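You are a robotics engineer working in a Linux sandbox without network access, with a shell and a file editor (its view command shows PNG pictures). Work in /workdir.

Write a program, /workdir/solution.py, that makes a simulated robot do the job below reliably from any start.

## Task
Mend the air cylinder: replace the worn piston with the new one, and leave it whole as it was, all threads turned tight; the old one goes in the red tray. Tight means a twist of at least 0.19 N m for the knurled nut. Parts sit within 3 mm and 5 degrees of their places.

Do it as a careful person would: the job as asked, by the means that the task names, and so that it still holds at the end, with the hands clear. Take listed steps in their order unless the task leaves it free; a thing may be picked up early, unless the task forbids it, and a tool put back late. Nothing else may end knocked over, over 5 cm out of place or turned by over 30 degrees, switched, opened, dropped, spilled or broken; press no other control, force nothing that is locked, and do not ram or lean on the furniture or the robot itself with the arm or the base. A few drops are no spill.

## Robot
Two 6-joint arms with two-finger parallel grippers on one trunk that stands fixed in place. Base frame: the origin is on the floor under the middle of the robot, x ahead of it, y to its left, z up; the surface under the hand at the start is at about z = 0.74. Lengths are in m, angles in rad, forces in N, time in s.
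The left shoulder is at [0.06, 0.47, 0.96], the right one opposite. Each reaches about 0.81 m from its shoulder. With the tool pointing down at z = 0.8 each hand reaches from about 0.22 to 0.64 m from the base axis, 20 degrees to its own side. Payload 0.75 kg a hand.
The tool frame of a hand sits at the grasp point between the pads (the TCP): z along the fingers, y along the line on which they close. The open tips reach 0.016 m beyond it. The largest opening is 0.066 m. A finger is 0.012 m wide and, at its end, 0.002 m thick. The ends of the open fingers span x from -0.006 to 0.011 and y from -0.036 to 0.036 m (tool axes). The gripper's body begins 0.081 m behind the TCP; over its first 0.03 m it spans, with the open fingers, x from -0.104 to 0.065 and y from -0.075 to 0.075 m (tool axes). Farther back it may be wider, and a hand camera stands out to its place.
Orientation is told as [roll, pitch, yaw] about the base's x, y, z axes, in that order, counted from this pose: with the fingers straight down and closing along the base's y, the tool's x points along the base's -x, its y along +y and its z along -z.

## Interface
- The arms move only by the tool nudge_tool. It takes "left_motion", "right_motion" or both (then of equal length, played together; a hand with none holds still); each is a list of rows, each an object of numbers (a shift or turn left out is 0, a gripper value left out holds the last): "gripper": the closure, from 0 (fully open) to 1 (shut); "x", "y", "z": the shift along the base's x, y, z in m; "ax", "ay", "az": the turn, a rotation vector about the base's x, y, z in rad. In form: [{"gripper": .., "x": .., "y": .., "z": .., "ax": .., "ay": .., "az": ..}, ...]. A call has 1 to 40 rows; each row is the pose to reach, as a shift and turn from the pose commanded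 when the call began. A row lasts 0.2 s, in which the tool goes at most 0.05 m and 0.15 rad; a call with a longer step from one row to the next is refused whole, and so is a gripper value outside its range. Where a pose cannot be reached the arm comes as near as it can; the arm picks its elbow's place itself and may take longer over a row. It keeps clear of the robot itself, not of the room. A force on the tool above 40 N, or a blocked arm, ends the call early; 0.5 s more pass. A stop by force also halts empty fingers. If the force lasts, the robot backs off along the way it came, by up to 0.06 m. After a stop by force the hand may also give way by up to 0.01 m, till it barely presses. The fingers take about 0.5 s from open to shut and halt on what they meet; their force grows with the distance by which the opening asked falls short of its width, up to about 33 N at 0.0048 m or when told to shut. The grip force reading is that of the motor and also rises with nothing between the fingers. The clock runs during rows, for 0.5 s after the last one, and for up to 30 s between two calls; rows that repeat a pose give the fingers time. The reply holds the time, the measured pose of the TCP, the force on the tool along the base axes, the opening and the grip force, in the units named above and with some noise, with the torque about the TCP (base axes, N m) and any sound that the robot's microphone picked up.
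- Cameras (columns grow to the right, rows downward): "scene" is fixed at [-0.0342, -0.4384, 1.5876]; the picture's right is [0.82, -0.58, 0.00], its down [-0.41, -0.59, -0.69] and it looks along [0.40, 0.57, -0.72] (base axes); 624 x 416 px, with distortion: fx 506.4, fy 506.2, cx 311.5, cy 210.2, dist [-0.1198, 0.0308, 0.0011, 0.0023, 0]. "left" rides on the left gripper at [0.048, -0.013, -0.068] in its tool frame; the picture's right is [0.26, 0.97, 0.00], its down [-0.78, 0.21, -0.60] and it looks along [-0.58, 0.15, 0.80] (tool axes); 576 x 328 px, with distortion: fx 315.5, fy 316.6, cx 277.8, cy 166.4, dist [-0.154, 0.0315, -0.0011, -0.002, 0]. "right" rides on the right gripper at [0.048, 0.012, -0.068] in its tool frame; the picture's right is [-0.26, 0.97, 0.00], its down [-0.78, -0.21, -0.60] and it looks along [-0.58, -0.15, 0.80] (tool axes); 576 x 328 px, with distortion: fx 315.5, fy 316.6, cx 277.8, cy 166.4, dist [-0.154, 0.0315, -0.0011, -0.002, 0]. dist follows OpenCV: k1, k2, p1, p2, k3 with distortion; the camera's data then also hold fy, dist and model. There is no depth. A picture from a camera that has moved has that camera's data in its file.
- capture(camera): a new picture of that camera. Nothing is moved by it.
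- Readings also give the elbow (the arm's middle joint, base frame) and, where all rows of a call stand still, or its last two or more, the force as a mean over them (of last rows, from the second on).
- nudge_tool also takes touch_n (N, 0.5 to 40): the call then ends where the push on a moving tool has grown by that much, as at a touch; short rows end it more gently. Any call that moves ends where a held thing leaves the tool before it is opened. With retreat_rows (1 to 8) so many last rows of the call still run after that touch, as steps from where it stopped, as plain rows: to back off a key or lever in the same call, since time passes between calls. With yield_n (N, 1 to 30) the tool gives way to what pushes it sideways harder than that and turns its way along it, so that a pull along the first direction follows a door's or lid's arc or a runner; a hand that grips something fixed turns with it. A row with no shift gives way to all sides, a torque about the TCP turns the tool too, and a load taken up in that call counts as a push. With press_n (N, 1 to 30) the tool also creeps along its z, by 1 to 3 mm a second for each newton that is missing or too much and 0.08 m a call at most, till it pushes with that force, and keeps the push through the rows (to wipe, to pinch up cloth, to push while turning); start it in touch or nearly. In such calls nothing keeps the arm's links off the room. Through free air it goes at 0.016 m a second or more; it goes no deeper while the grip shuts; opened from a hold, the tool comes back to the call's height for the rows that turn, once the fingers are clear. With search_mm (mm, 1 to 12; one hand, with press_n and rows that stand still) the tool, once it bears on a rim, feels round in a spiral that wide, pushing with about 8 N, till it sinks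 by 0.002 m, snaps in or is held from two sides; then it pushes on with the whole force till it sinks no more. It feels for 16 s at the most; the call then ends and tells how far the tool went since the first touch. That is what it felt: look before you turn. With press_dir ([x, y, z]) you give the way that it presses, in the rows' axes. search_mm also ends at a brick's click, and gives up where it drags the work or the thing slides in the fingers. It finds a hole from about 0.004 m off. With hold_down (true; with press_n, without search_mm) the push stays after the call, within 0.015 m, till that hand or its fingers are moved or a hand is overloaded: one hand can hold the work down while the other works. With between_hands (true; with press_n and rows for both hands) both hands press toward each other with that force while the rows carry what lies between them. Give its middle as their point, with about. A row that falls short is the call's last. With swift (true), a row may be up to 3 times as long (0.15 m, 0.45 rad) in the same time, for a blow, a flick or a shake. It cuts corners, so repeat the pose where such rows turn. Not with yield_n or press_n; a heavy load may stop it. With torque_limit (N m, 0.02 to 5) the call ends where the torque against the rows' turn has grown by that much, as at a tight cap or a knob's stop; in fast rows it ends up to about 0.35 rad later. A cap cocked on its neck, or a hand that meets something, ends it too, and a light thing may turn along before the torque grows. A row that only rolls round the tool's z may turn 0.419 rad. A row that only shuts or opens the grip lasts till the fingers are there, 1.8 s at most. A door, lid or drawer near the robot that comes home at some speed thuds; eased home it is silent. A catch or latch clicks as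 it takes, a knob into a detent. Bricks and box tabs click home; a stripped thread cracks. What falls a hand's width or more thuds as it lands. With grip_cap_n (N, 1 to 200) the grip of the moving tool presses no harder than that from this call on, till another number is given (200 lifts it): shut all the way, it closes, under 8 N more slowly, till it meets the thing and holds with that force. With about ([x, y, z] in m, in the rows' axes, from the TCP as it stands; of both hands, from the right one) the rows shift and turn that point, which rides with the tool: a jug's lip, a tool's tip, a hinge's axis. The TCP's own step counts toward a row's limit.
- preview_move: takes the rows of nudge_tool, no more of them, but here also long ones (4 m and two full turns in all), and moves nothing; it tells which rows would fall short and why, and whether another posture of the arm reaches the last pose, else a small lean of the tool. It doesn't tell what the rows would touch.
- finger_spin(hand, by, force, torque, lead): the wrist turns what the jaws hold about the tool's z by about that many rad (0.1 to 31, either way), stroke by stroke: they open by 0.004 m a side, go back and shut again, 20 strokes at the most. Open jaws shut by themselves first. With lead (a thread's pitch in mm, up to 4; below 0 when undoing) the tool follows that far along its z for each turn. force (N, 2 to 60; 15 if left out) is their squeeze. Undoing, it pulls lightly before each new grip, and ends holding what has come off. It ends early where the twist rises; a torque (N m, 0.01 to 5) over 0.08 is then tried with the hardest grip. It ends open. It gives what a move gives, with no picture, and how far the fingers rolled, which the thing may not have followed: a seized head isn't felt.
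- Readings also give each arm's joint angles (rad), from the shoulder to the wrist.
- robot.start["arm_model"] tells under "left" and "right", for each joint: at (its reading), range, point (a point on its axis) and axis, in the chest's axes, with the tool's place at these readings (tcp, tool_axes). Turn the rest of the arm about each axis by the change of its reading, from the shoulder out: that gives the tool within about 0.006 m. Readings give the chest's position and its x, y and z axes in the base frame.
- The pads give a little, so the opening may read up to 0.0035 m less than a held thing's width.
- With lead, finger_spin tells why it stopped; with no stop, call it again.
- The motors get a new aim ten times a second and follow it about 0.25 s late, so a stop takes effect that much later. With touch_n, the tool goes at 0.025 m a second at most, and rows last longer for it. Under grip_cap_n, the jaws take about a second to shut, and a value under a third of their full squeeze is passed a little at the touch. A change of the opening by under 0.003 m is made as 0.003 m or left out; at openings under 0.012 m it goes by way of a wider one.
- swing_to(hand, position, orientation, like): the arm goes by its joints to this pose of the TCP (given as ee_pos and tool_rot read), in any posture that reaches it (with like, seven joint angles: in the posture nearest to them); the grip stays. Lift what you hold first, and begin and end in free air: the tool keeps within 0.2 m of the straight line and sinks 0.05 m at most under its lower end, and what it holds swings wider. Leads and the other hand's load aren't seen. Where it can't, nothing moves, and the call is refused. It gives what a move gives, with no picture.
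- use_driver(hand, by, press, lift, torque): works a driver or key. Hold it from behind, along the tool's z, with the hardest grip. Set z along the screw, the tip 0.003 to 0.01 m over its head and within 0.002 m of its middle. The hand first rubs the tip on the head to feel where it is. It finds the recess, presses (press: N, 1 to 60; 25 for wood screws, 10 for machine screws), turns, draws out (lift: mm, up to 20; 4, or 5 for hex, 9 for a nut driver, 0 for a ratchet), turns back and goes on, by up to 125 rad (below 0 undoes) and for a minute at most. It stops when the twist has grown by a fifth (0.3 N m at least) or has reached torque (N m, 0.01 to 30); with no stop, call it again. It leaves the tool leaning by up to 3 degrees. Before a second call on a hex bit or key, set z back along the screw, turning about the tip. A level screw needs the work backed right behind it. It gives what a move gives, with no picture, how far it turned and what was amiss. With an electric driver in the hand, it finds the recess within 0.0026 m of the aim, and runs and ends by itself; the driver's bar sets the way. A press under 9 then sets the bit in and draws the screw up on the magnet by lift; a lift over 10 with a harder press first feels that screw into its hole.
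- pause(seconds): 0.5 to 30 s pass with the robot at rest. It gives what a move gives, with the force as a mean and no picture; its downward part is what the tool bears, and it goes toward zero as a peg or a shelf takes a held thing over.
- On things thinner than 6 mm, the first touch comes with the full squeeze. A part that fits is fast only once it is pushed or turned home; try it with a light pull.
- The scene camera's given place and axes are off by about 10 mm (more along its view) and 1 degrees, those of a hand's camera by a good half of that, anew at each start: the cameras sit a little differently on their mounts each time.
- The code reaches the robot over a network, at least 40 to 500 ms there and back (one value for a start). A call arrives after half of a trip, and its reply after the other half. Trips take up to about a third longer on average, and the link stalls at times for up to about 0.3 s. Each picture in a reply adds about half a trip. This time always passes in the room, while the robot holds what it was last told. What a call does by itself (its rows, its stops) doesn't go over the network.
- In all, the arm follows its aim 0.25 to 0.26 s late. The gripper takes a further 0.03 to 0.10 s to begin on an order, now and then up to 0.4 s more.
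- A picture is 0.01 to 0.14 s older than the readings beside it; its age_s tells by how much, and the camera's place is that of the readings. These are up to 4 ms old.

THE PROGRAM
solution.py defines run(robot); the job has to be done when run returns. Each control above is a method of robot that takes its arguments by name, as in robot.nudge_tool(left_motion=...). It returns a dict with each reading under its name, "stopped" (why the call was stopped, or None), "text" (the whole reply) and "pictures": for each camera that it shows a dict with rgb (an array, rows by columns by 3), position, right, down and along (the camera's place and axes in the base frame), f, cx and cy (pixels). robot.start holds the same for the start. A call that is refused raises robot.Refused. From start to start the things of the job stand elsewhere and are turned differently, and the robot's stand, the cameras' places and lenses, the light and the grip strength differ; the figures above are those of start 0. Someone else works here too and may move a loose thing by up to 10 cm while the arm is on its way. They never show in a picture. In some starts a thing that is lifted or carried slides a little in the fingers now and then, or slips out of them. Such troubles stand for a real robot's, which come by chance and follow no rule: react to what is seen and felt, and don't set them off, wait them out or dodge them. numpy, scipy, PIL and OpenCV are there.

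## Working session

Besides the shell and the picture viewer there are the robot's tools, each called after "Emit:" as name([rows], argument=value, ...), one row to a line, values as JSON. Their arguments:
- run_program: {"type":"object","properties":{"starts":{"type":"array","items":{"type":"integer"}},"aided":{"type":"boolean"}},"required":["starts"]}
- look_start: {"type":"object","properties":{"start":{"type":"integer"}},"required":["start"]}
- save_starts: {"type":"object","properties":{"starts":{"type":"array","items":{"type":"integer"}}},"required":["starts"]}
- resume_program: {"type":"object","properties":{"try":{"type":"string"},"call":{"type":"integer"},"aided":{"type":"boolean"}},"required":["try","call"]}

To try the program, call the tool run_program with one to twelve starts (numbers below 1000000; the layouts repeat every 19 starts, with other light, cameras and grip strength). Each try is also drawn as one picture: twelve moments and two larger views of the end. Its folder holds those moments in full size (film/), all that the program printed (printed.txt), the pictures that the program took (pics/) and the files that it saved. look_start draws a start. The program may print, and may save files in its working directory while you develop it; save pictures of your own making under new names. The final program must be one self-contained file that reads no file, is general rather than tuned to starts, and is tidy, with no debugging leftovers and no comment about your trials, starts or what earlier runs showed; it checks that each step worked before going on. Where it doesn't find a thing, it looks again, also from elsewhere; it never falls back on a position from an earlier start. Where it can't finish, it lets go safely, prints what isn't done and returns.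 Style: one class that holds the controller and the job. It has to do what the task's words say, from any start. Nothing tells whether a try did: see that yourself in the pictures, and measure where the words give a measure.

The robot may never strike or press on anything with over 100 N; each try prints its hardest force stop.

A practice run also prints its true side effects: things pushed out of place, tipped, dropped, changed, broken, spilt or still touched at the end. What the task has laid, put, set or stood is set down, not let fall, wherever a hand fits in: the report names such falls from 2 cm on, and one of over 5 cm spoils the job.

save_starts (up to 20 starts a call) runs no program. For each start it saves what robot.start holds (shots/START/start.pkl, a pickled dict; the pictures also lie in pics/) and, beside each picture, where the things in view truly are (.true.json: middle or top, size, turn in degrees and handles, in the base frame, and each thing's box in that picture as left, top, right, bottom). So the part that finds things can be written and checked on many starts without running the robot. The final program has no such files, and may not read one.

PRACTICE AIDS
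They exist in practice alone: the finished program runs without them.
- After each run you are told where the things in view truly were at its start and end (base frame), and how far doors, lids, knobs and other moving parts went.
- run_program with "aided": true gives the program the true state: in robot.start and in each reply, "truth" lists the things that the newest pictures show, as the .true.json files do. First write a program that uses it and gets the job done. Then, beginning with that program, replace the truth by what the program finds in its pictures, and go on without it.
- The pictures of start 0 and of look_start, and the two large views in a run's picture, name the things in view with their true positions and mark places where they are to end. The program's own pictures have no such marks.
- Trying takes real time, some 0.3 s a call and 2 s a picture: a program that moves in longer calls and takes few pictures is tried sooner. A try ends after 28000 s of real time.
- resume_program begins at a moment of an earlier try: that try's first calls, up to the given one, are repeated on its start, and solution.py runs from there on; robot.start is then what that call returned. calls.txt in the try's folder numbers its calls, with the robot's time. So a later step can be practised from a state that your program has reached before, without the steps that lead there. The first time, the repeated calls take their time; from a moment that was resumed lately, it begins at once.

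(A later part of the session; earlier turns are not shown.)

Emit:
run_program(starts=[209,210,211,212,213,214,216,217,219,220,221,226])

```text
start 209: the program ran to its end; ended at 2210 s after 948 calls; force stops 0; side effects: none; picture: runs/048_start209/film.png
truly, at the start (base frame, m): new piston middle [0.231, 0.255, 0.802], turned -117.0 degrees; cylinder head middle [0.326, -0.01, 0.839], turned -90.0 degrees; knurled nut middle [0.288, 0.028, 0.846], turned -90.0 degrees; knurled nut middle [0.364, 0.028, 0.846], turned -90.0 degrees; knurled nut middle [0.288, -0.048, 0.846], turned -90.0 degrees; knurled nut middle [0.364, -0.048, 0.846], turned -90.0 degrees; worn piston middle [0.326, -0.01, 0.832], turned -90.0 degrees; red tray top [0.376, 0.187, 0.744], turned -95.0 degrees; cylinder leaflet middle [0.635, -0.053, 0.873], turned -79.0 degrees; red tray middle [0.376, 0.187, 0.755], turned -95.0 degrees; black plug middle [0.412, 0.365, 0.746], turned -90.0 degrees; black lead middle [0.288, 0.39, 0.743]; black plug middle [0.412, 0.415, 0.746], turned -90.0 degrees; black plug middle [0.412, 0.465, 0.746], turned -90.0 degrees; black lead middle [0.288, 0.49, 0.743]
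truly, at the end (base frame, m): new piston middle [0.326, -0.01, 0.832], turned -126.0 degrees; cylinder head middle [0.326, -0.009, 0.839], turned -90.0 degrees; knurled nut middle [0.288, 0.028, 0.846], turned -30.0 degrees; knurled nut middle [0.364, 0.028, 0.846], turned -173.0 degrees; knurled nut middle [0.288, -0.048, 0.846], turned -98.0 degrees; knurled nut middle [0.364, -0.048, 0.846], turned -12.0 degrees; worn piston middle [0.378, 0.186, 0.806], turned -69.0 degrees; red tray top [0.377, 0.186, 0.744], turned -95.0 degrees; black lead middle [0.288, 0.39, 0.743]; black lead middle [0.288, 0.49, 0.743]; black plug middle [0.412, 0.365, 0.746], turned -90.0 degrees; black plug middle [0.412, 0.515, 0.746], turned -90.0 degrees; black plug middle [0.412, 0.564, 0.746], turned -90.0 degrees; red tray middle [0.377, 0.186, 0.755], turned -95.0 degrees
The cylinder is mended.

start 210: the program ran to its end; ended at 1730 s after 833 calls; force stops 0; side effects: none; picture: runs/048_start210/film.png
truly, at the start (base frame, m): new piston middle [0.387, 0.104, 0.802], turned -128.0 degrees; cylinder head middle [0.476, -0.11, 0.839], turned -90.0 degrees; knurled nut middle [0.438, -0.072, 0.846], turned -90.0 degrees; knurled nut middle [0.514, -0.072, 0.846], turned -90.0 degrees; knurled nut middle [0.438, -0.148, 0.846], turned -90.0 degrees; knurled nut middle [0.514, -0.148, 0.846], turned -90.0 degrees; worn piston middle [0.476, -0.11, 0.832], turned -90.0 degrees; red tray top [0.547, 0.096, 0.744], turned -96.0 degrees; black lead middle [0.438, 0.29, 0.743]; red tray middle [0.547, 0.096, 0.755], turned -96.0 degrees; black plug middle [0.562, 0.265, 0.746], turned -90.0 degrees; black lead middle [0.438, 0.39, 0.743]; black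 plug middle [0.562, 0.315, 0.746], turned -90.0 degrees; black plug middle [0.562, 0.365, 0.746], turned -90.0 degrees; black plug middle [0.562, 0.415, 0.746], turned -90.0 degrees
truly, at the end (base frame, m): new piston middle [0.476, -0.11, 0.832], turned -149.0 degrees; cylinder head middle [0.476, -0.11, 0.839], turned -90.0 degrees; knurled nut middle [0.438, -0.072, 0.846], turned -110.0 degrees; knurled nut middle [0.514, -0.072, 0.846], turned -55.0 degrees; knurled nut middle [0.438, -0.148, 0.846], turned -119.0 degrees; knurled nut middle [0.514, -0.148, 0.846], turned -119.0 degrees; worn piston middle [0.55, 0.097, 0.806], turned -60.0 degrees; red tray top [0.547, 0.095, 0.744], turned -96.0 degrees; black lead middle [0.438, 0.39, 0.743]; black lead middle [0.438, 0.29, 0.743]; black plug middle [0.562, 0.415, 0.746], turned -90.0 degrees; black plug middle [0.562, 0.464, 0.746], turned -90.0 degrees; black plug middle [0.562, 0.365, 0.746], turned -90.0 degrees; black plug middle [0.562, 0.315, 0.746], turned -90.0 degrees; black plug middle [0.562, 0.265, 0.746], turned -90.0 degrees
The cylinder is mended.

start 211: the program ran to its end; ended at 1697 s after 843 calls; force stops 0; side effects: none; picture: runs/048_start211/film.png
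truly, at the start (base frame, m): new piston middle [0.51, -0.178, 0.802], turned -157.0 degrees; cylinder head middle [0.376, -0.16, 0.839], turned -90.0 degrees; knurled nut middle [0.338, -0.122, 0.846], turned -90.0 degrees; knurled nut middle [0.414, -0.122, 0.846], turned -90.0 degrees; knurled nut middle [0.338, -0.198, 0.846], turned -90.0 degrees; knurled nut middle [0.414, -0.198, 0.846], turned -90.0 degrees; worn piston middle [0.376, -0.16, 0.832], turned -90.0 degrees; red tray top [0.381, 0.081, 0.744], turned -87.0 degrees; red tray middle [0.381, 0.081, 0.755], turned -87.0 degrees; black plug middle [0.462, 0.215, 0.746], turned -90.0 degrees; black lead middle [0.338, 0.24, 0.743]; black plug middle [0.462, 0.265, 0.746], turned -90.0 degrees; black plug middle [0.462, 0.315, 0.746], turned -90.0 degrees; black lead middle [0.338, 0.34, 0.743]; cylinder leaflet middle [0.725, -0.109, 0.873], turned -90.0 degrees; black plug middle [0.462, 0.365, 0.746], turned -90.0 degrees
truly, at the end (base frame, m): new piston middle [0.376, -0.16, 0.832], turned -142.0 degrees; cylinder head middle [0.377, -0.16, 0.839], turned -90.0 degrees; knurled nut middle [0.338, -0.122, 0.846], turned -95.0 degrees; knurled nut middle [0.414, -0.122, 0.846], turned -114.0 degrees; knurled nut middle [0.338, -0.198, 0.846], turned -76.0 degrees; knurled nut middle [0.414, -0.198, 0.846], turned -116.0 degrees; worn piston middle [0.386, 0.08, 0.806], turned -76.0 degrees; red tray top [0.381, 0.081, 0.744], turned -87.0 degrees; black lead middle [0.338, 0.34, 0.743]; black plug middle [0.462, 0.414, 0.746], turned -90.0 degrees; black plug middle [0.462, 0.365, 0.746], turned -90.0 degrees; black plug middle [0.462, 0.315, 0.746], turned -90.0 degrees; black lead middle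 [0.338, 0.24, 0.743]; black plug middle [0.462, 0.265, 0.746], turned -90.0 degrees; black plug middle [0.462, 0.215, 0.746], turned -90.0 degrees
The cylinder is mended.

start 212: the program ran to its end; ended at 2037 s after 839 calls; force stops 0; side effects: none; picture: runs/048_start212/film.png
truly, at the start (base frame, m): new piston middle [0.333, 0.22, 0.802], turned 21.0 degrees; cylinder head middle [0.426, -0.01, 0.839], turned -90.0 degrees; knurled nut middle [0.388, 0.028, 0.846], turned -90.0 degrees; knurled nut middle [0.464, 0.028, 0.846], turned -90.0 degrees; knurled nut middle [0.388, -0.048, 0.846], turned -90.0 degrees; knurled nut middle [0.464, -0.048, 0.846], turned -90.0 degrees; worn piston middle [0.426, -0.01, 0.832], turned -90.0 degrees; red tray top [0.52, 0.146, 0.744], turned 75.0 degrees; red tray middle [0.52, 0.146, 0.755], turned 75.0 degrees; black lead middle [0.388, 0.39, 0.743]; black plug middle [0.512, 0.365, 0.746], turned -90.0 degrees; black lead middle [0.388, 0.49, 0.743]; black plug middle [0.512, 0.515, 0.746], turned -90.0 degrees
truly, at the end (base frame, m): new piston middle [0.426, -0.01, 0.832], turned 10.0 degrees; cylinder head middle [0.426, -0.01, 0.839], turned -90.0 degrees; knurled nut middle [0.388, 0.028, 0.846], turned 30.0 degrees; knurled nut middle [0.464, 0.028, 0.846], turned -111.0 degrees; knurled nut middle [0.388, -0.048, 0.846], turned -133.0 degrees; knurled nut middle [0.464, -0.048, 0.846], turned 10.0 degrees; worn piston middle [0.524, 0.143, 0.806], turned -73.0 degrees; red tray top [0.52, 0.146, 0.744], turned 75.0 degrees; black lead middle [0.388, 0.39, 0.743]; black lead middle [0.388, 0.49, 0.743]; black plug middle [0.512, 0.415, 0.746], turned -90.0 degrees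; black plug middle [0.512, 0.465, 0.746], turned -90.0 degrees; black plug middle [0.512, 0.365, 0.746], turned -90.0 degrees; black plug middle [0.512, 0.515, 0.746], turned -90.0 degrees; black plug middle [0.512, 0.564, 0.746], turned -90.0 degrees
The cylinder is mended.

start 213: the program ran to its end; ended at 2328 s after 940 calls; force stops 0; side effects: none; picture: runs/048_start213/film.png
truly, at the start (base frame, m): new piston middle [0.347, 0.23, 0.802], turned 67.0 degrees; cylinder head middle [0.426, 0.04, 0.839], turned -90.0 degrees; knurled nut middle [0.388, 0.078, 0.846], turned -90.0 degrees; knurled nut middle [0.464, 0.078, 0.846], turned -90.0 degrees; knurled nut middle [0.388, 0.002, 0.846], turned -90.0 degrees; knurled nut middle [0.464, 0.002, 0.846], turned -90.0 degrees; worn piston middle [0.426, 0.04, 0.832], turned -90.0 degrees; red tray top [0.505, 0.247, 0.744], turned -102.0 degrees; black lead middle [0.388, 0.44, 0.743]; red tray middle [0.505, 0.247, 0.755], turned -102.0 degrees; black plug middle [0.512, 0.415, 0.746], turned -90.0 degrees; black plug middle [0.512, 0.465, 0.746], turned -90.0 degrees; black lead middle [0.388, 0.54, 0.743]; black plug middle [0.512, 0.515, 0.746], turned -90.0 degrees; black plug middle [0.512, 0.565, 0.746], turned -90.0 degrees; black plug middle [0.512, 0.614, 0.746], turned -90.0 degrees
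truly, at the end (base frame, m): new piston middle [0.426, 0.04, 0.832], turned 58.0 degrees; cylinder head middle [0.426, 0.039, 0.839], turned -90.0 degrees; knurled nut middle [0.388, 0.078, 0.846], turned -93.0 degrees; knurled nut middle [0.464, 0.078, 0.846], turned 43.0 degrees; knurled nut middle [0.464, 0.002, 0.846], turned -122.0 degrees; worn piston middle [0.509, 0.246, 0.806], turned -67.0 degrees; red tray top [0.505, 0.247, 0.744], turned -102.0 degrees; black lead middle [0.388, 0.44, 0.743]; black plug middle [0.512, 0.415, 0.746], turned -90.0 degrees; red tray middle [0.505, 0.247, 0.755], turned -102.0 degrees
The cylinder is mended.

start 214: the program ran to its end; ended at 1763 s after 781 calls; force stops 0; side effects: none; picture: runs/048_start214/film.png
truly, at the start (base frame, m): new piston middle [0.292, 0.015, 0.802], turned 166.0 degrees; cylinder head middle [0.376, -0.16, 0.839], turned -90.0 degrees; knurled nut middle [0.338, -0.122, 0.846], turned -90.0 degrees; knurled nut middle [0.414, -0.122, 0.846], turned -90.0 degrees; knurled nut middle [0.338, -0.198, 0.846], turned -90.0 degrees; knurled nut middle [0.414, -0.198, 0.846], turned -90.0 degrees; worn piston middle [0.376, -0.16, 0.832], turned -90.0 degrees; red tray top [0.458, 0.03, 0.744], turned -88.0 degrees; red tray middle [0.458, 0.03, 0.755], turned -88.0 degrees; black lead middle [0.338, 0.24, 0.743]; black plug middle [0.462, 0.215, 0.746], turned -90.0 degrees; black plug middle [0.462, 0.265, 0.746], turned -90.0 degrees; black lead middle [0.338, 0.34, 0.743]
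truly, at the end (base frame, m): new piston middle [0.376, -0.16, 0.832], turned 146.0 degrees; cylinder head middle [0.377, -0.16, 0.839], turned -90.0 degrees; knurled nut middle [0.338, -0.122, 0.846], turned -142.0 degrees; knurled nut middle [0.414, -0.122, 0.846], turned -113.0 degrees; knurled nut middle [0.338, -0.198, 0.846], turned -118.0 degrees; knurled nut middle [0.414, -0.198, 0.846], turned -118.0 degrees; worn piston middle [0.462, 0.031, 0.806], turned -83.0 degrees; red tray top [0.458, 0.03, 0.744], turned -88.0 degrees; black lead middle [0.338, 0.34, 0.743]; black plug middle [0.462, 0.414, 0.746], turned -90.0 degrees; black plug middle [0.462, 0.365, 0.746], turned -90.0 degrees; black plug middle [0.462, 0.315, 0.746], turned -90.0 degrees; black lead middle [0.338, 0.24, 0.743]; black plug middle [0.462, 0.265, 0.746], turned -90.0 degrees; yellow plug middle [0.462, 0.664, 0.746], turned -90.0 degrees; black plug middle [0.462, 0.215, 0.746], turned -90.0 degrees
The cylinder is mended.

start 216: the program ran to its end; ended at 1830 s after 892 calls; force stops 0; side effects: none; picture: runs/048_start216/film.png
truly, at the start (base frame, m): new piston middle [0.336, 0.238, 0.802], turned 59.0 degrees; cylinder head middle [0.426, 0.04, 0.839], turned -90.0 degrees; knurled nut middle [0.388, 0.078, 0.846], turned -90.0 degrees; knurled nut middle [0.464, 0.078, 0.846], turned -90.0 degrees; knurled nut middle [0.388, 0.002, 0.846], turned -90.0 degrees; knurled nut middle [0.464, 0.002, 0.846], turned -90.0 degrees; worn piston middle [0.426, 0.04, 0.832], turned -90.0 degrees; red tray top [0.542, 0.246, 0.744], turned -58.0 degrees; red tray middle [0.542, 0.246, 0.755], turned -58.0 degrees; black lead middle [0.388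, 0.44, 0.743]; black plug middle [0.512, 0.415, 0.746], turned -90.0 degrees; black plug middle [0.512, 0.465, 0.746], turned -90.0 degrees; black plug middle [0.512, 0.515, 0.746], turned -90.0 degrees; black lead middle [0.388, 0.54, 0.743]; black plug middle [0.512, 0.565, 0.746], turned -90.0 degrees
truly, at the end (base frame, m): new piston middle [0.426, 0.04, 0.832], turned 50.0 degrees; cylinder head middle [0.426, 0.039, 0.839], turned -90.0 degrees; knurled nut middle [0.388, 0.078, 0.846], turned -55.0 degrees; knurled nut middle [0.464, 0.078, 0.846], turned -108.0 degrees; knurled nut middle [0.388, 0.002, 0.846], turned -122.0 degrees; knurled nut middle [0.464, 0.002, 0.846], turned -178.0 degrees; worn piston middle [0.545, 0.247, 0.806], turned -62.0 degrees; red tray top [0.542, 0.246, 0.744], turned -58.0 degrees; black lead middle [0.388, 0.44, 0.743]; black lead middle [0.388, 0.54, 0.743]; black plug middle [0.512, 0.465, 0.746], turned -90.0 degrees; black plug middle [0.512, 0.415, 0.746], turned -90.0 degrees; black plug middle [0.512, 0.515, 0.746], turned -90.0 degrees; black plug middle [0.512, 0.565, 0.746], turned -90.0 degrees; black plug middle [0.512, 0.614, 0.746], turned -90.0 degrees; red tray middle [0.542, 0.246, 0.755], turned -58.0 degrees
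The cylinder is mended.

start 217: the program ran to its end; ended at 1636 s after 841 calls; force stops 0; side effects: none; picture: runs/048_start217/film.png
truly, at the start (base frame, m): new piston middle [0.332, 0.173, 0.802], turned 116.0 degrees; cylinder head middle [0.426, -0.06, 0.839], turned -90.0 degrees; knurled nut middle [0.388, -0.022, 0.846], turned -90.0 degrees; knurled nut middle [0.464, -0.022, 0.846], turned -90.0 degrees; knurled nut middle [0.388, -0.098, 0.846], turned -90.0 degrees; knurled nut middle [0.464, -0.098, 0.846], turned -90.0 degrees; worn piston middle [0.426, -0.06, 0.832], turned -90.0 degrees; red tray top [0.495, 0.106, 0.744], turned -105.0 degrees; black lead middle [0.388, 0.34, 0.743]; black plug middle [0.512, 0.315, 0.746], turned -90.0 degrees; red tray middle [0.495, 0.106, 0.755], turned -105.0 degrees; black plug middle [0.512, 0.365, 0.746], turned -90.0 degrees; black plug middle [0.512, 0.415, 0.746], turned -90.0 degrees; black lead middle [0.388, 0.44, 0.743]; black plug middle [0.512, 0.465, 0.746], turned -90.0 degrees; black plug middle [0.512, 0.514, 0.746], turned -90.0 degrees
truly, at the end (base frame, m): new piston middle [0.426, -0.06, 0.832], turned 88.0 degrees; cylinder head middle [0.426, -0.06, 0.839], turned -90.0 degrees; knurled nut middle [0.388, -0.022, 0.846], turned -115.0 degrees; knurled nut middle [0.464, -0.022, 0.846], turned -106.0 degrees; knurled nut middle [0.388, -0.098, 0.846], turned -110.0 degrees; knurled nut middle [0.464, -0.098, 0.846], turned -168.0 degrees; worn piston middle [0.5, 0.106, 0.806], turned -55.0 degrees; red tray top [0.495, 0.106, 0.744], turned -105.0 degrees; black lead middle [0.388, 0.44, 0.743]; black lead middle [0.388, 0.34, 0.743];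 black plug middle [0.512, 0.465, 0.746], turned -90.0 degrees; black plug middle [0.512, 0.415, 0.746], turned -90.0 degrees; black plug middle [0.512, 0.514, 0.746], turned -90.0 degrees; black plug middle [0.512, 0.365, 0.746], turned -90.0 degrees; black plug middle [0.512, 0.315, 0.746], turned -90.0 degrees
The cylinder is mended.

start 219: the program ran to its end; ended at 1864 s after 788 calls; force stops 0; side effects: none; picture: runs/048_start219/film.png
truly, at the start (base frame, m): new piston middle [0.323, 0.053, 0.802], turned 16.0 degrees; cylinder head middle [0.426, -0.11, 0.839], turned -90.0 degrees; knurled nut middle [0.388, -0.072, 0.846], turned -90.0 degrees; knurled nut middle [0.464, -0.072, 0.846], turned -90.0 degrees; knurled nut middle [0.388, -0.148, 0.846], turned -90.0 degrees; knurled nut middle [0.464, -0.148, 0.846], turned -90.0 degrees; worn piston middle [0.426, -0.11, 0.832], turned -90.0 degrees; red tray top [0.496, 0.083, 0.744], turned -69.0 degrees; red tray middle [0.496, 0.083, 0.755], turned -69.0 degrees; black lead middle [0.388, 0.29, 0.743]; black plug middle [0.512, 0.265, 0.746], turned -90.0 degrees; black lead middle [0.388, 0.39, 0.743]
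truly, at the end (base frame, m): new piston middle [0.426, -0.11, 0.832], turned -3.0 degrees; cylinder head middle [0.426, -0.11, 0.839], turned -90.0 degrees; knurled nut middle [0.388, -0.072, 0.846], turned -85.0 degrees; knurled nut middle [0.464, -0.072, 0.846], turned -14.0 degrees; knurled nut middle [0.388, -0.148, 0.846], turned -110.0 degrees; knurled nut middle [0.464, -0.148, 0.846], turned -115.0 degrees; worn piston middle [0.495, 0.086, 0.806], turned -83.0 degrees; red tray top [0.496, 0.083, 0.744], turned -69.0 degrees; black lead middle [0.388, 0.29, 0.743]; black plug middle [0.512, 0.265, 0.746], turned -90.0 degrees
The cylinder is mended.

start 220: the program ran to its end; ended at 482 s after 213 calls; force stops 0; side effects: none; picture: runs/048_start220/film.png
truly, at the start (base frame, m): new piston middle [0.393, 0.075, 0.802], turned -86.0 degrees; cylinder head middle [0.476, -0.16, 0.839], turned -90.0 degrees; knurled nut middle [0.438, -0.122, 0.846], turned -90.0 degrees; knurled nut middle [0.514, -0.122, 0.846], turned -90.0 degrees; knurled nut middle [0.438, -0.198, 0.846], turned -90.0 degrees; knurled nut middle [0.514, -0.198, 0.846], turned -90.0 degrees; worn piston middle [0.476, -0.16, 0.832], turned -90.0 degrees; red tray top [0.564, -0.002, 0.744], turned -109.0 degrees; black lead middle [0.438, 0.24, 0.743]; red tray middle [0.564, -0.002, 0.755], turned -109.0 degrees; black plug middle [0.562, 0.215, 0.746], turned -90.0 degrees; black lead middle [0.438, 0.34, 0.743]; black plug middle [0.562, 0.265, 0.746], turned -90.0 degrees; black plug middle [0.562, 0.315, 0.746], turned -90.0 degrees
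truly, at the end (base frame, m): new piston middle [0.393, 0.075, 0.802], turned -86.0 degrees; cylinder head middle [0.476, -0.16, 0.839], turned -90.0 degrees; knurled nut middle [0.438, -0.122, 0.846], turned -90.0 degrees; knurled nut middle [0.511, -0.073, 0.751], turned 75.0 degrees; knurled nut middle [0.463, -0.305, 0.749], turned -112.0 degrees; knurled nut middle [0.514, -0.198, 0.846], turned -90.0 degrees; worn piston middle [0.476, -0.16, 0.832], turned -90.0 degrees; red tray top [0.567, 0.013, 0.744], turned -113.0 degrees; black lead middle [0.438, 0.34, 0.743]; black lead middle [0.438, 0.24, 0.743]; black plug middle [0.562, 0.414, 0.746], turned -90.0 degrees; black plug middle [0.562, 0.365, 0.746], turned -90.0 degrees; black plug middle [0.562, 0.315, 0.746], turned -90.0 degrees; black plug middle [0.562, 0.265, 0.746], turned -90.0 degrees
Stopped because there is no room to grip the nut. Not done: taking off the nuts, lifting off the head, putting the worn piston in the tray, fitting the new piston, fitting the head, running on the nuts, tightening the nuts.

start 221: the program ran to its end; ended at 1703 s after 843 calls; force stops 0; side effects: none; picture: runs/048_start221/film.png
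truly, at the start (base frame, m): new piston middle [0.39, 0.05, 0.802], turned -52.0 degrees; cylinder head middle [0.476, -0.11, 0.839], turned -90.0 degrees; knurled nut middle [0.438, -0.072, 0.846], turned -90.0 degrees; knurled nut middle [0.514, -0.072, 0.846], turned -90.0 degrees; knurled nut middle [0.438, -0.148, 0.846], turned -90.0 degrees; knurled nut middle [0.514, -0.148, 0.846], turned -90.0 degrees; worn piston middle [0.476, -0.11, 0.832], turned -90.0 degrees; red tray top [0.534, 0.056, 0.744], turned -89.0 degrees; black lead middle [0.438, 0.29, 0.743]; red tray middle [0.534, 0.056, 0.755], turned -89.0 degrees; black plug middle [0.562, 0.265, 0.746], turned -90.0 degrees; black lead middle [0.438, 0.39, 0.743]; black plug middle [0.562, 0.315, 0.746], turned -90.0 degrees; black plug middle [0.562, 0.365, 0.746], turned -90.0 degrees
truly, at the end (base frame, m): new piston middle [0.476, -0.11, 0.832], turned -80.0 degrees; cylinder head middle [0.476, -0.109, 0.839], turned -90.0 degrees; knurled nut middle [0.438, -0.072, 0.846], turned -122.0 degrees; knurled nut middle [0.514, -0.072, 0.846], turned -157.0 degrees; knurled nut middle [0.438, -0.148, 0.846], turned -121.0 degrees; knurled nut middle [0.514, -0.148, 0.846], turned -120.0 degrees; worn piston middle [0.538, 0.057, 0.806], turned -84.0 degrees; red tray top [0.534, 0.056, 0.744], turned -89.0 degrees; black lead middle [0.438, 0.39, 0.743]; black lead middle [0.438, 0.29, 0.743]; black plug middle [0.562, 0.464, 0.746], turned -90.0 degrees; black plug middle [0.562, 0.415, 0.746], turned -90.0 degrees; black plug middle [0.562, 0.365, 0.746], turned -90.0 degrees; black plug middle [0.562, 0.315, 0.746], turned -90.0 degrees; black plug middle [0.562, 0.265, 0.746], turned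 -90.0 degrees
The cylinder is mended.

start 226: the program ran to its end; ended at 1619 s after 816 calls; force stops 0; side effects: none; picture: runs/048_start226/film.png
truly, at the start (base frame, m): new piston middle [0.509, -0.154, 0.802], turned 157.0 degrees; cylinder head middle [0.376, -0.06, 0.839], turned -90.0 degrees; knurled nut middle [0.338, -0.022, 0.846], turned -90.0 degrees; knurled nut middle [0.414, -0.022, 0.846], turned -90.0 degrees; knurled nut middle [0.338, -0.098, 0.846], turned -90.0 degrees; knurled nut middle [0.414, -0.098, 0.846], turned -90.0 degrees; worn piston middle [0.376, -0.06, 0.832], turned -90.0 degrees; red tray top [0.373, 0.178, 0.744], turned -58.0 degrees; red tray middle [0.373, 0.178, 0.755], turned -58.0 degrees; black lead middle [0.338, 0.34, 0.743]; black plug middle [0.462, 0.315, 0.746], turned -90.0 degrees; black lead middle [0.338, 0.44, 0.743]
truly, at the end (base frame, m): new piston middle [0.376, -0.06, 0.832], turned 174.0 degrees; cylinder head middle [0.376, -0.059, 0.839], turned -90.0 degrees; knurled nut middle [0.338, -0.022, 0.846], turned -156.0 degrees; knurled nut middle [0.414, -0.022, 0.846], turned -178.0 degrees; knurled nut middle [0.338, -0.098, 0.846], turned -116.0 degrees; knurled nut middle [0.414, -0.098, 0.846], turned -108.0 degrees; worn piston middle [0.376, 0.179, 0.806], turned -59.0 degrees; red tray top [0.373, 0.178, 0.744], turned -58.0 degrees; black lead middle [0.338, 0.44, 0.743]; black lead middle [0.338, 0.34, 0.743]; black plug middle [0.462, 0.465, 0.746], turned -90.0 degrees; black plug middle [0.462, 0.415, 0.746], turned -90.0 degrees; black plug middle [0.462, 0.514, 0.746], turned -90.0 degrees; black plug middle [0.462, 0.365, 0.746], turned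 -90.0 degrees; black plug middle [0.462, 0.315, 0.746], turned -90.0 degrees; red tray middle [0.373, 0.178, 0.755], turned -58.0 degrees
The cylinder is mended.
```

```bash
cd /workdir && cp solution.py dev/solution_048.py && cat dev/tight.py && for s in 209 210 211 212 213 214 216 217 219 221 226; do echo == $s; python3 dev/tight.py 048_start$s 2>&1 | tail -6; done; ls runs/048_start220; head -c 1500 runs/048_start220/calls.txt
```

```text
import sys,pickle,glob,re,numpy as np
exec(open('/workdir/dev/lib.py').read())
def yaws(run):
    s=loadjob(run,7); out=[]
    for f in sorted(glob.glob('/workdir/runs/%s/caps/*.pkl'%run)):
        n=int(f.split('/')[-1][:4])
        if n<s.n: continue
        d=pickle.load(open(f,'rb')); y={}
        for t in d['truth'] or []:
            if t['name']=='knurled nut' and 'centre' in t:
                y[int(np.argmin([norm(np.array(t['centre'])[:2]-s.shift[:2]-apply(s.cylinder,p)[:2]) for p in STUDS]))]=t['yaw']
        out.append((n,y))
    return out
for run in sys.argv[1:]:
    Y=yaws(run); L=open('/workdir/runs/%s/dev.log'%run).read().split('tightening the nuts')[1].split('\n'); n=0
    print('---',run)
    for i,l in enumerate(L):
        m=re.match(r'\s+#(\d+) (\w) stroke.*tilt (\S+)',l)
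        if m: n=int(m.group(1)); h=m.group(2); tilt=m.group(3)
        if l.startswith(' tightened'):
            k=int(l.split()[1]); tw=l.split()[2]
            if tw=='0.13' and 'all' not in sys.argv[0]: tail=4
            else: tail=20
            b=[y[k] for m_,y in Y if m_<n and k in y][-1:]; a=[y[k] for m_,y in Y if m_>n and k in y][:1]
            f=[x.split(':')[1].split('/')[0][1:] for x in L[i+1].split()][-tail:]
            print(k,h,tilt,tw,'gave %3d'%np.degrees(float(l.split()[3])),'nut',b,a,int((b[0]-a[0]+90)%360-90) if a and b else '',' '.join(f))
== 209
  File "/workdir/dev/tight.py", line 15, in <module>
    Y=yaws(run); L=open('/workdir/runs/%s/dev.log'%run).read().split('tightening the nuts')[1].split('\n'); n=0
  File "/workdir/dev/tight.py", line 4, in yaws
    s=loadjob(run,7); out=[]
  File "<string>", line 12, in loadjob
FileNotFoundError: [Errno 2] No such file or directory: '/workdir/runs/048_start209/s7.pkl'
== 210
  File "/workdir/dev/tight.py", line 15, in <module>
    Y=yaws(run); L=open('/workdir/runs/%s/dev.log'%run).read().split('tightening the nuts')[1].split('\n'); n=0
  File "/workdir/dev/tight.py", line 4, in yaws
    s=loadjob(run,7); out=[]
  File "<string>", line 12, in loadjob
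FileNotFoundError: [Errno 2] No such file or directory: '/workdir/runs/048_start210/s7.pkl'
== 211
  File "/workdir/dev/tight.py", line 15, in <module>
    Y=yaws(run); L=open('/workdir/runs/%s/dev.log'%run).read().split('tightening the nuts')[1].split('\n'); n=0
  File "/workdir/dev/tight.py", line 4, in yaws
    s=loadjob(run,7); out=[]
  File "<string>", line 12, in loadjob
FileNotFoundError: [Errno 2] No such file or directory: '/workdir/runs/048_start211/s7.pkl'
== 212
  File "/workdir/dev/tight.py", line 15, in <module>
    Y=yaws(run); L=open('/workdir/runs/%s/dev.log'%run).read().split('tightening the nuts')[1].split('\n'); n=0
  File "/workdir/dev/tight.py", line 4, in yaws
    s=loadjob(run,7); out=[]
  File "<string>", line 12, in loadjob
FileNotFoundError: [Errno 2] No such file or directory: '/workdir/runs/048_start212/s7.pkl'
== 213
  File "/workdir/dev/tight.py", line 15, in <module>
    Y=yaws(run); L=open('/workdir/runs/%s/dev.log'%run).read().split('tightening the nuts')[1].split('\n'); n=0
  File "/workdir/dev/tight.py", line 4, in yaws
    s=loadjob(run,7); out=[]
  File "<string>", line 12, in loadjob
FileNotFoundError: [Errno 2] No such file or directory: '/workdir/runs/048_start213/s7.pkl'
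== 214
  File "/workdir/dev/tight.py", line 15, in <module>
    Y=yaws(run); L=open('/workdir/runs/%s/dev.log'%run).read().split('tightening the nuts')[1].split('\n'); n=0
  File "/workdir/dev/tight.py", line 4, in yaws
    s=loadjob(run,7); out=[]
  File "<string>", line 12, in loadjob
FileNotFoundError: [Errno 2] No such file or directory: '/workdir/runs/048_start214/s7.pkl'
== 216
  File "/workdir/dev/tight.py", line 15, in <module>
    Y=yaws(run); L=open('/workdir/runs/%s/dev.log'%run).read().split('tightening the nuts')[1].split('\n'); n=0
  File "/workdir/dev/tight.py", line 4, in yaws
    s=loadjob(run,7); out=[]
  File "<string>", line 12, in loadjob
FileNotFoundError: [Errno 2] No such file or directory: '/workdir/runs/048_start216/s7.pkl'
== 217
  File "/workdir/dev/tight.py", line 15, in <module>
    Y=yaws(run); L=open('/workdir/runs/%s/dev.log'%run).read().split('tightening the nuts')[1].split('\n'); n=0
  File "/workdir/dev/tight.py", line 4, in yaws
    s=loadjob(run,7); out=[]
  File "<string>", line 12, in loadjob
FileNotFoundError: [Errno 2] No such file or directory: '/workdir/runs/048_start217/s7.pkl'
== 219
  File "/workdir/dev/tight.py", line 15, in <module>
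    Y=yaws(run); L=open('/workdir/runs/%s/dev.log'%run).read().split('tightening the nuts')[1].split('\n'); n=0
  File "/workdir/dev/tight.py", line 4, in yaws
    s=loadjob(run,7); out=[]
  File "<string>", line 12, in loadjob
FileNotFoundError: [Errno 2] No such file or directory: '/workdir/runs/048_start219/s7.pkl'
== 221
  File "/workdir/dev/tight.py", line 15, in <module>
    Y=yaws(run); L=open('/workdir/runs/%s/dev.log'%run).read().split('tightening the nuts')[1].split('\n'); n=0
  File "/workdir/dev/tight.py", line 4, in yaws
    s=loadjob(run,7); out=[]
  File "<string>", line 12, in loadjob
FileNotFoundError: [Errno 2] No such file or directory: '/workdir/runs/048_start221/s7.pkl'
== 226
  File "/workdir/dev/tight.py", line 15, in <module>
    Y=yaws(run); L=open('/workdir/runs/%s/dev.log'%run).read().split('tightening the nuts')[1].split('\n'); n=0
  File "/workdir/dev/tight.py", line 4, in yaws
    s=loadjob(run,7); out=[]
  File "<string>", line 12, in loadjob
FileNotFoundError: [Errno 2] No such file or directory: '/workdir/runs/048_start226/s7.pkl'
calls.txt
film
film.png
pics
printed.txt
solution.py
1 0.8 s swing_to
2 0.9 s capture
3 3.3 s swing_to
4 5.1 s nudge_tool
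5 10.4 s nudge_tool
6 11.2 s swing_to
7 11.3 s capture
8 16.6 s swing_to
9 18.4 s nudge_tool
10 23.6 s nudge_tool
11 23.7 s capture
12 24.1 s capture
13 24.3 s capture
14 27.1 s swing_to
15 28.5 s nudge_tool
16 35.2 s nudge_tool
17 35.3 s capture
18 38.4 s swing_to
19 42.4 s nudge_tool
20 42.4 s capture
21 45.6 s swing_to
22 49.5 s nudge_tool
23 49.6 s capture
24 52.1 s swing_to
25 56.0 s nudge_tool
26 56.0 s capture
27 58.9 s swing_to
28 65.6 s nudge_tool
29 66.4 s swing_to
30 67.8 s nudge_tool
31 72.1 s nudge_tool
32 72.2 s capture
33 74.7 s swing_to
34 78.6 s nudge_tool
35 78.7 s capture
36 81.2 s swing_to
37 85.4 s nudge_tool
38 85.5 s capture
39 88.7 s swing_to
40 92.8 s nudge_tool
41 92.9 s capture
42 95.7 s swing_to
43 97.5 s nudge_tool
44 102.2 s nudge_tool
45 103.0 s swing_to
46 107.7 s nudge_tool
47 107.8 s capture
48 108.7 s swing_to
49 113.4 s nudge_tool
50 114.2 s swing_to
51 115.6 s nudge_tool
52 119.1 s nudge_tool
53 119.2 s capture
54 120.0 s swing_to
55 121.4 s nudge_tool
56 125.1 s nudge_tool
57 125.2 s capture
58 125.3 s capture
59 125.5 s capture
60 127.4 s capture
61 127.5 s capture
62 127.7 s capture
63 132.2 s swing_to
64 133.6 s nudge_tool
65 138.7 s nudge_tool
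66 138.8 s capture
67 141.2 s nudge_tool
68 143.6 s nudge_tool
69 145.6 s nudge_tool
70 149.6 s nudge_tool
71 151.4 s nudge_tool
72 155.0 s nudge_tool
73 156.9 s nudge_tool
74 160.9 s nudge_tool
75 162.7 s nudge_tool
76 166.3 s
```

View /workdir/runs/048_start220/film.png

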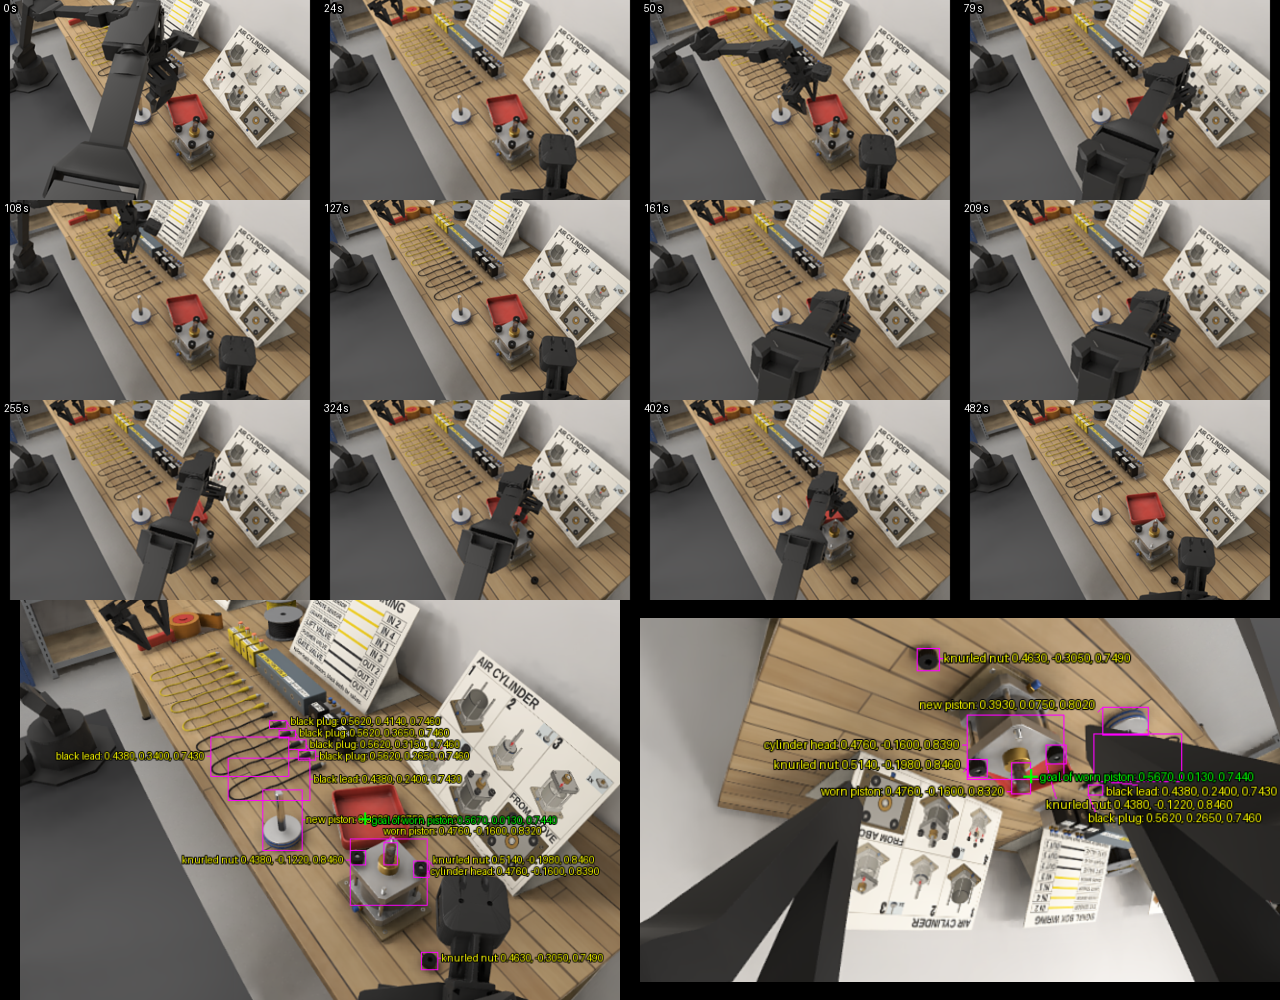

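View /workdir/runs/048_start213/film.png

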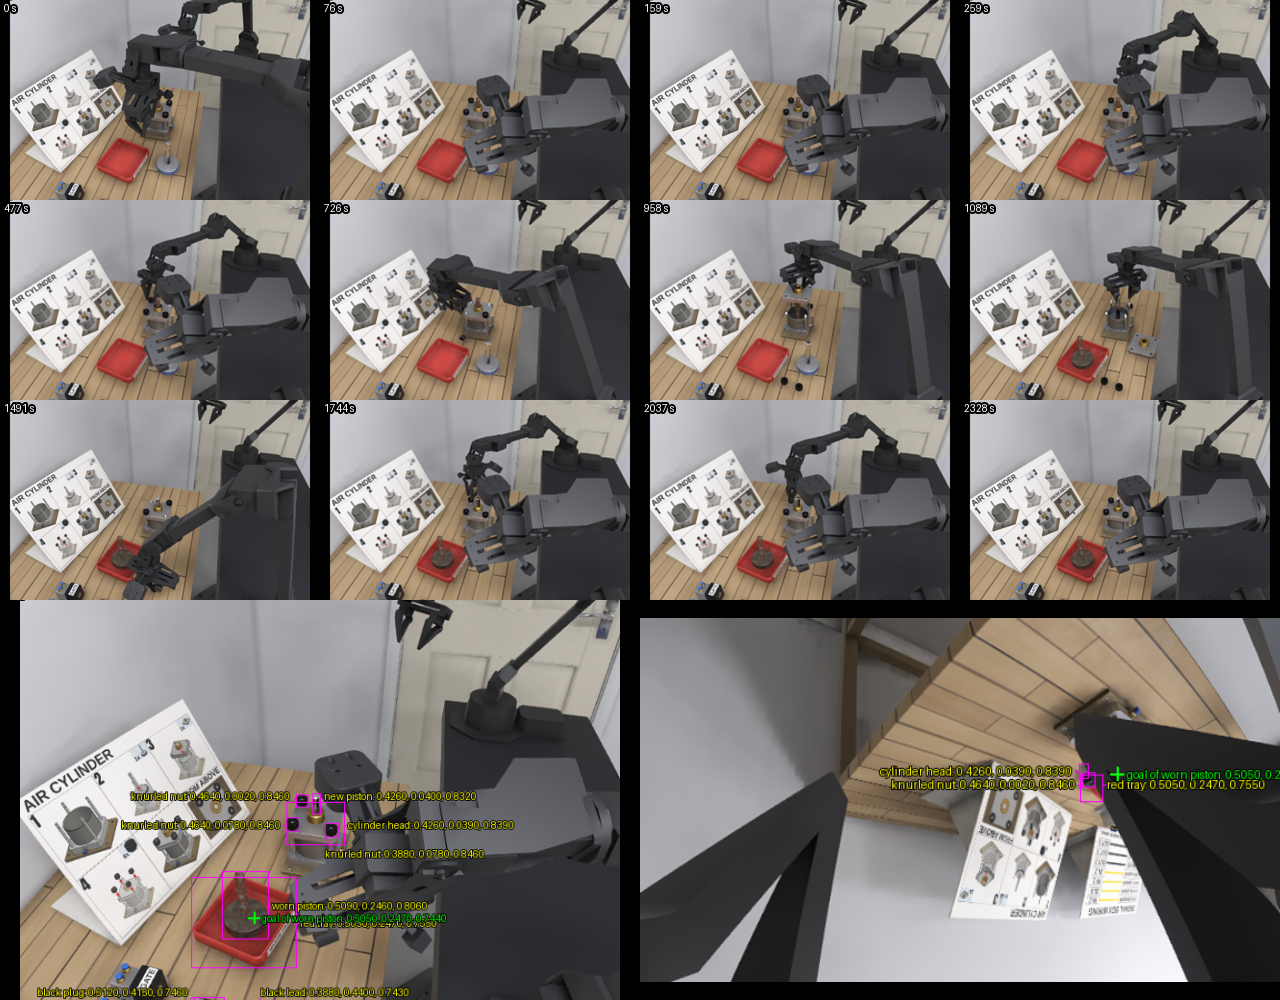

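```bash
cd /workdir && ls runs/048_start213/pics | grep png | tail -12; tail -22 runs/048_start213/calls.txt; echo; ls runs/048_start220/pics | grep png | tail -32 | tr '\n' ' '; sed -n 135,213p runs/048_start220/calls.txt | awk '{printf "%s:%s:%s ", $1,$2,substr($4,1,3)}'
```

```text
760_left.png
795_left.png
831_right.png
844_right.png
883_left.png
894_left.png
908_left.png
929_right.png
951_left.png
962_left.png
977_left.png
992_right.png
919 2276.5 s nudge_tool
920 2279.6 s nudge_tool
921 2281.6 s nudge_tool
922 2282.8 s swing_to
923 2285.0 s nudge_tool
924 2290.8 s nudge_tool
925 2292.1 s swing_to
926 2294.0 s nudge_tool
927 2301.2 s nudge_tool
928 2301.7 s capture
929 2304.8 s nudge_tool
930 2306.3 s nudge_tool
931 2308.8 s nudge_tool
932 2310.3 s nudge_tool
933 2311.5 s nudge_tool
934 2312.7 s nudge_tool
935 2313.9 s nudge_tool
936 2315.1 s nudge_tool
937 2317.9 s nudge_tool
938 2319.7 s nudge_tool
939 2320.9 s swing_to
940 2328.1 s nudge_tool

034_left.png 042_right.png 046_right.png 050_right.png 054_right.png 062_left.png 069_right.png 074_scene.png 075_left.png 076_right.png 077_scene.png 078_left.png 079_right.png 084_right.png 122_right.png 123_scene.png 124_left.png 129_right.png 135_right.png 140_right.png 183_right.png 185_right.png 191_right.png 196_right.png 202_right.png 207_right.png 213_right.png 218_right.png 224_right.png 229_right.png 235_right.png 240_right.png 135:318.3:nud 136:320.3:nud 137:324.3:nud 138:326.4:nud 139:330.1:nud 140:332.1:nud 141:336.2:nud 142:338.1:nud 143:340.5:nud 144:341.2:swi 145:342.1:swi 146:343.1:nud 147:345.3:nud 148:347.0:swi 149:350.2:nud 150:353.5:nud 151:353.6:cap 152:357.4:nud 153:357.4:cap 154:360.4:swi 155:361.4:nud 156:363.6:nud 157:366.5:nud 158:366.6:cap 159:370.4:swi 160:371.3:nud 161:373.6:nud 162:376.1:nud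 163:376.2:cap 164:380.5:swi 165:381.5:nud 166:384.0:nud 167:386.9:nud 168:387.0:cap 169:390.5:swi 170:391.3:nud 171:393.5:nud 172:396.4:nud 173:396.5:cap 174:400.5:swi 175:401.5:nud 176:403.7:nud 177:406.4:nud 178:406.5:cap 179:410.3:swi 180:411.3:nud 181:413.6:nud 182:416.4:nud 183:416.5:cap 184:419.8:swi 185:420.6:nud 186:422.8:nud 187:425.6:nud 188:425.7:cap 189:429.3:swi 190:430.3:nud 191:432.6:nud 192:435.3:nud 193:435.4:cap 194:439.1:swi 195:440.1:nud 196:442.3:nud 197:445.3:nud 198:445.4:cap 199:451.9:swi 200:452.7:nud 201:454.9:nud 202:457.9:nud 203:458.0:cap 204:464.6:swi 205:465.4:nud 206:467.6:nud 207:468.5:swi 208:469.3:nud 209:471.5:nud 210:472.9:nud 211:473.7:swi 212:476.2:nud 213:482.4:nud 
```

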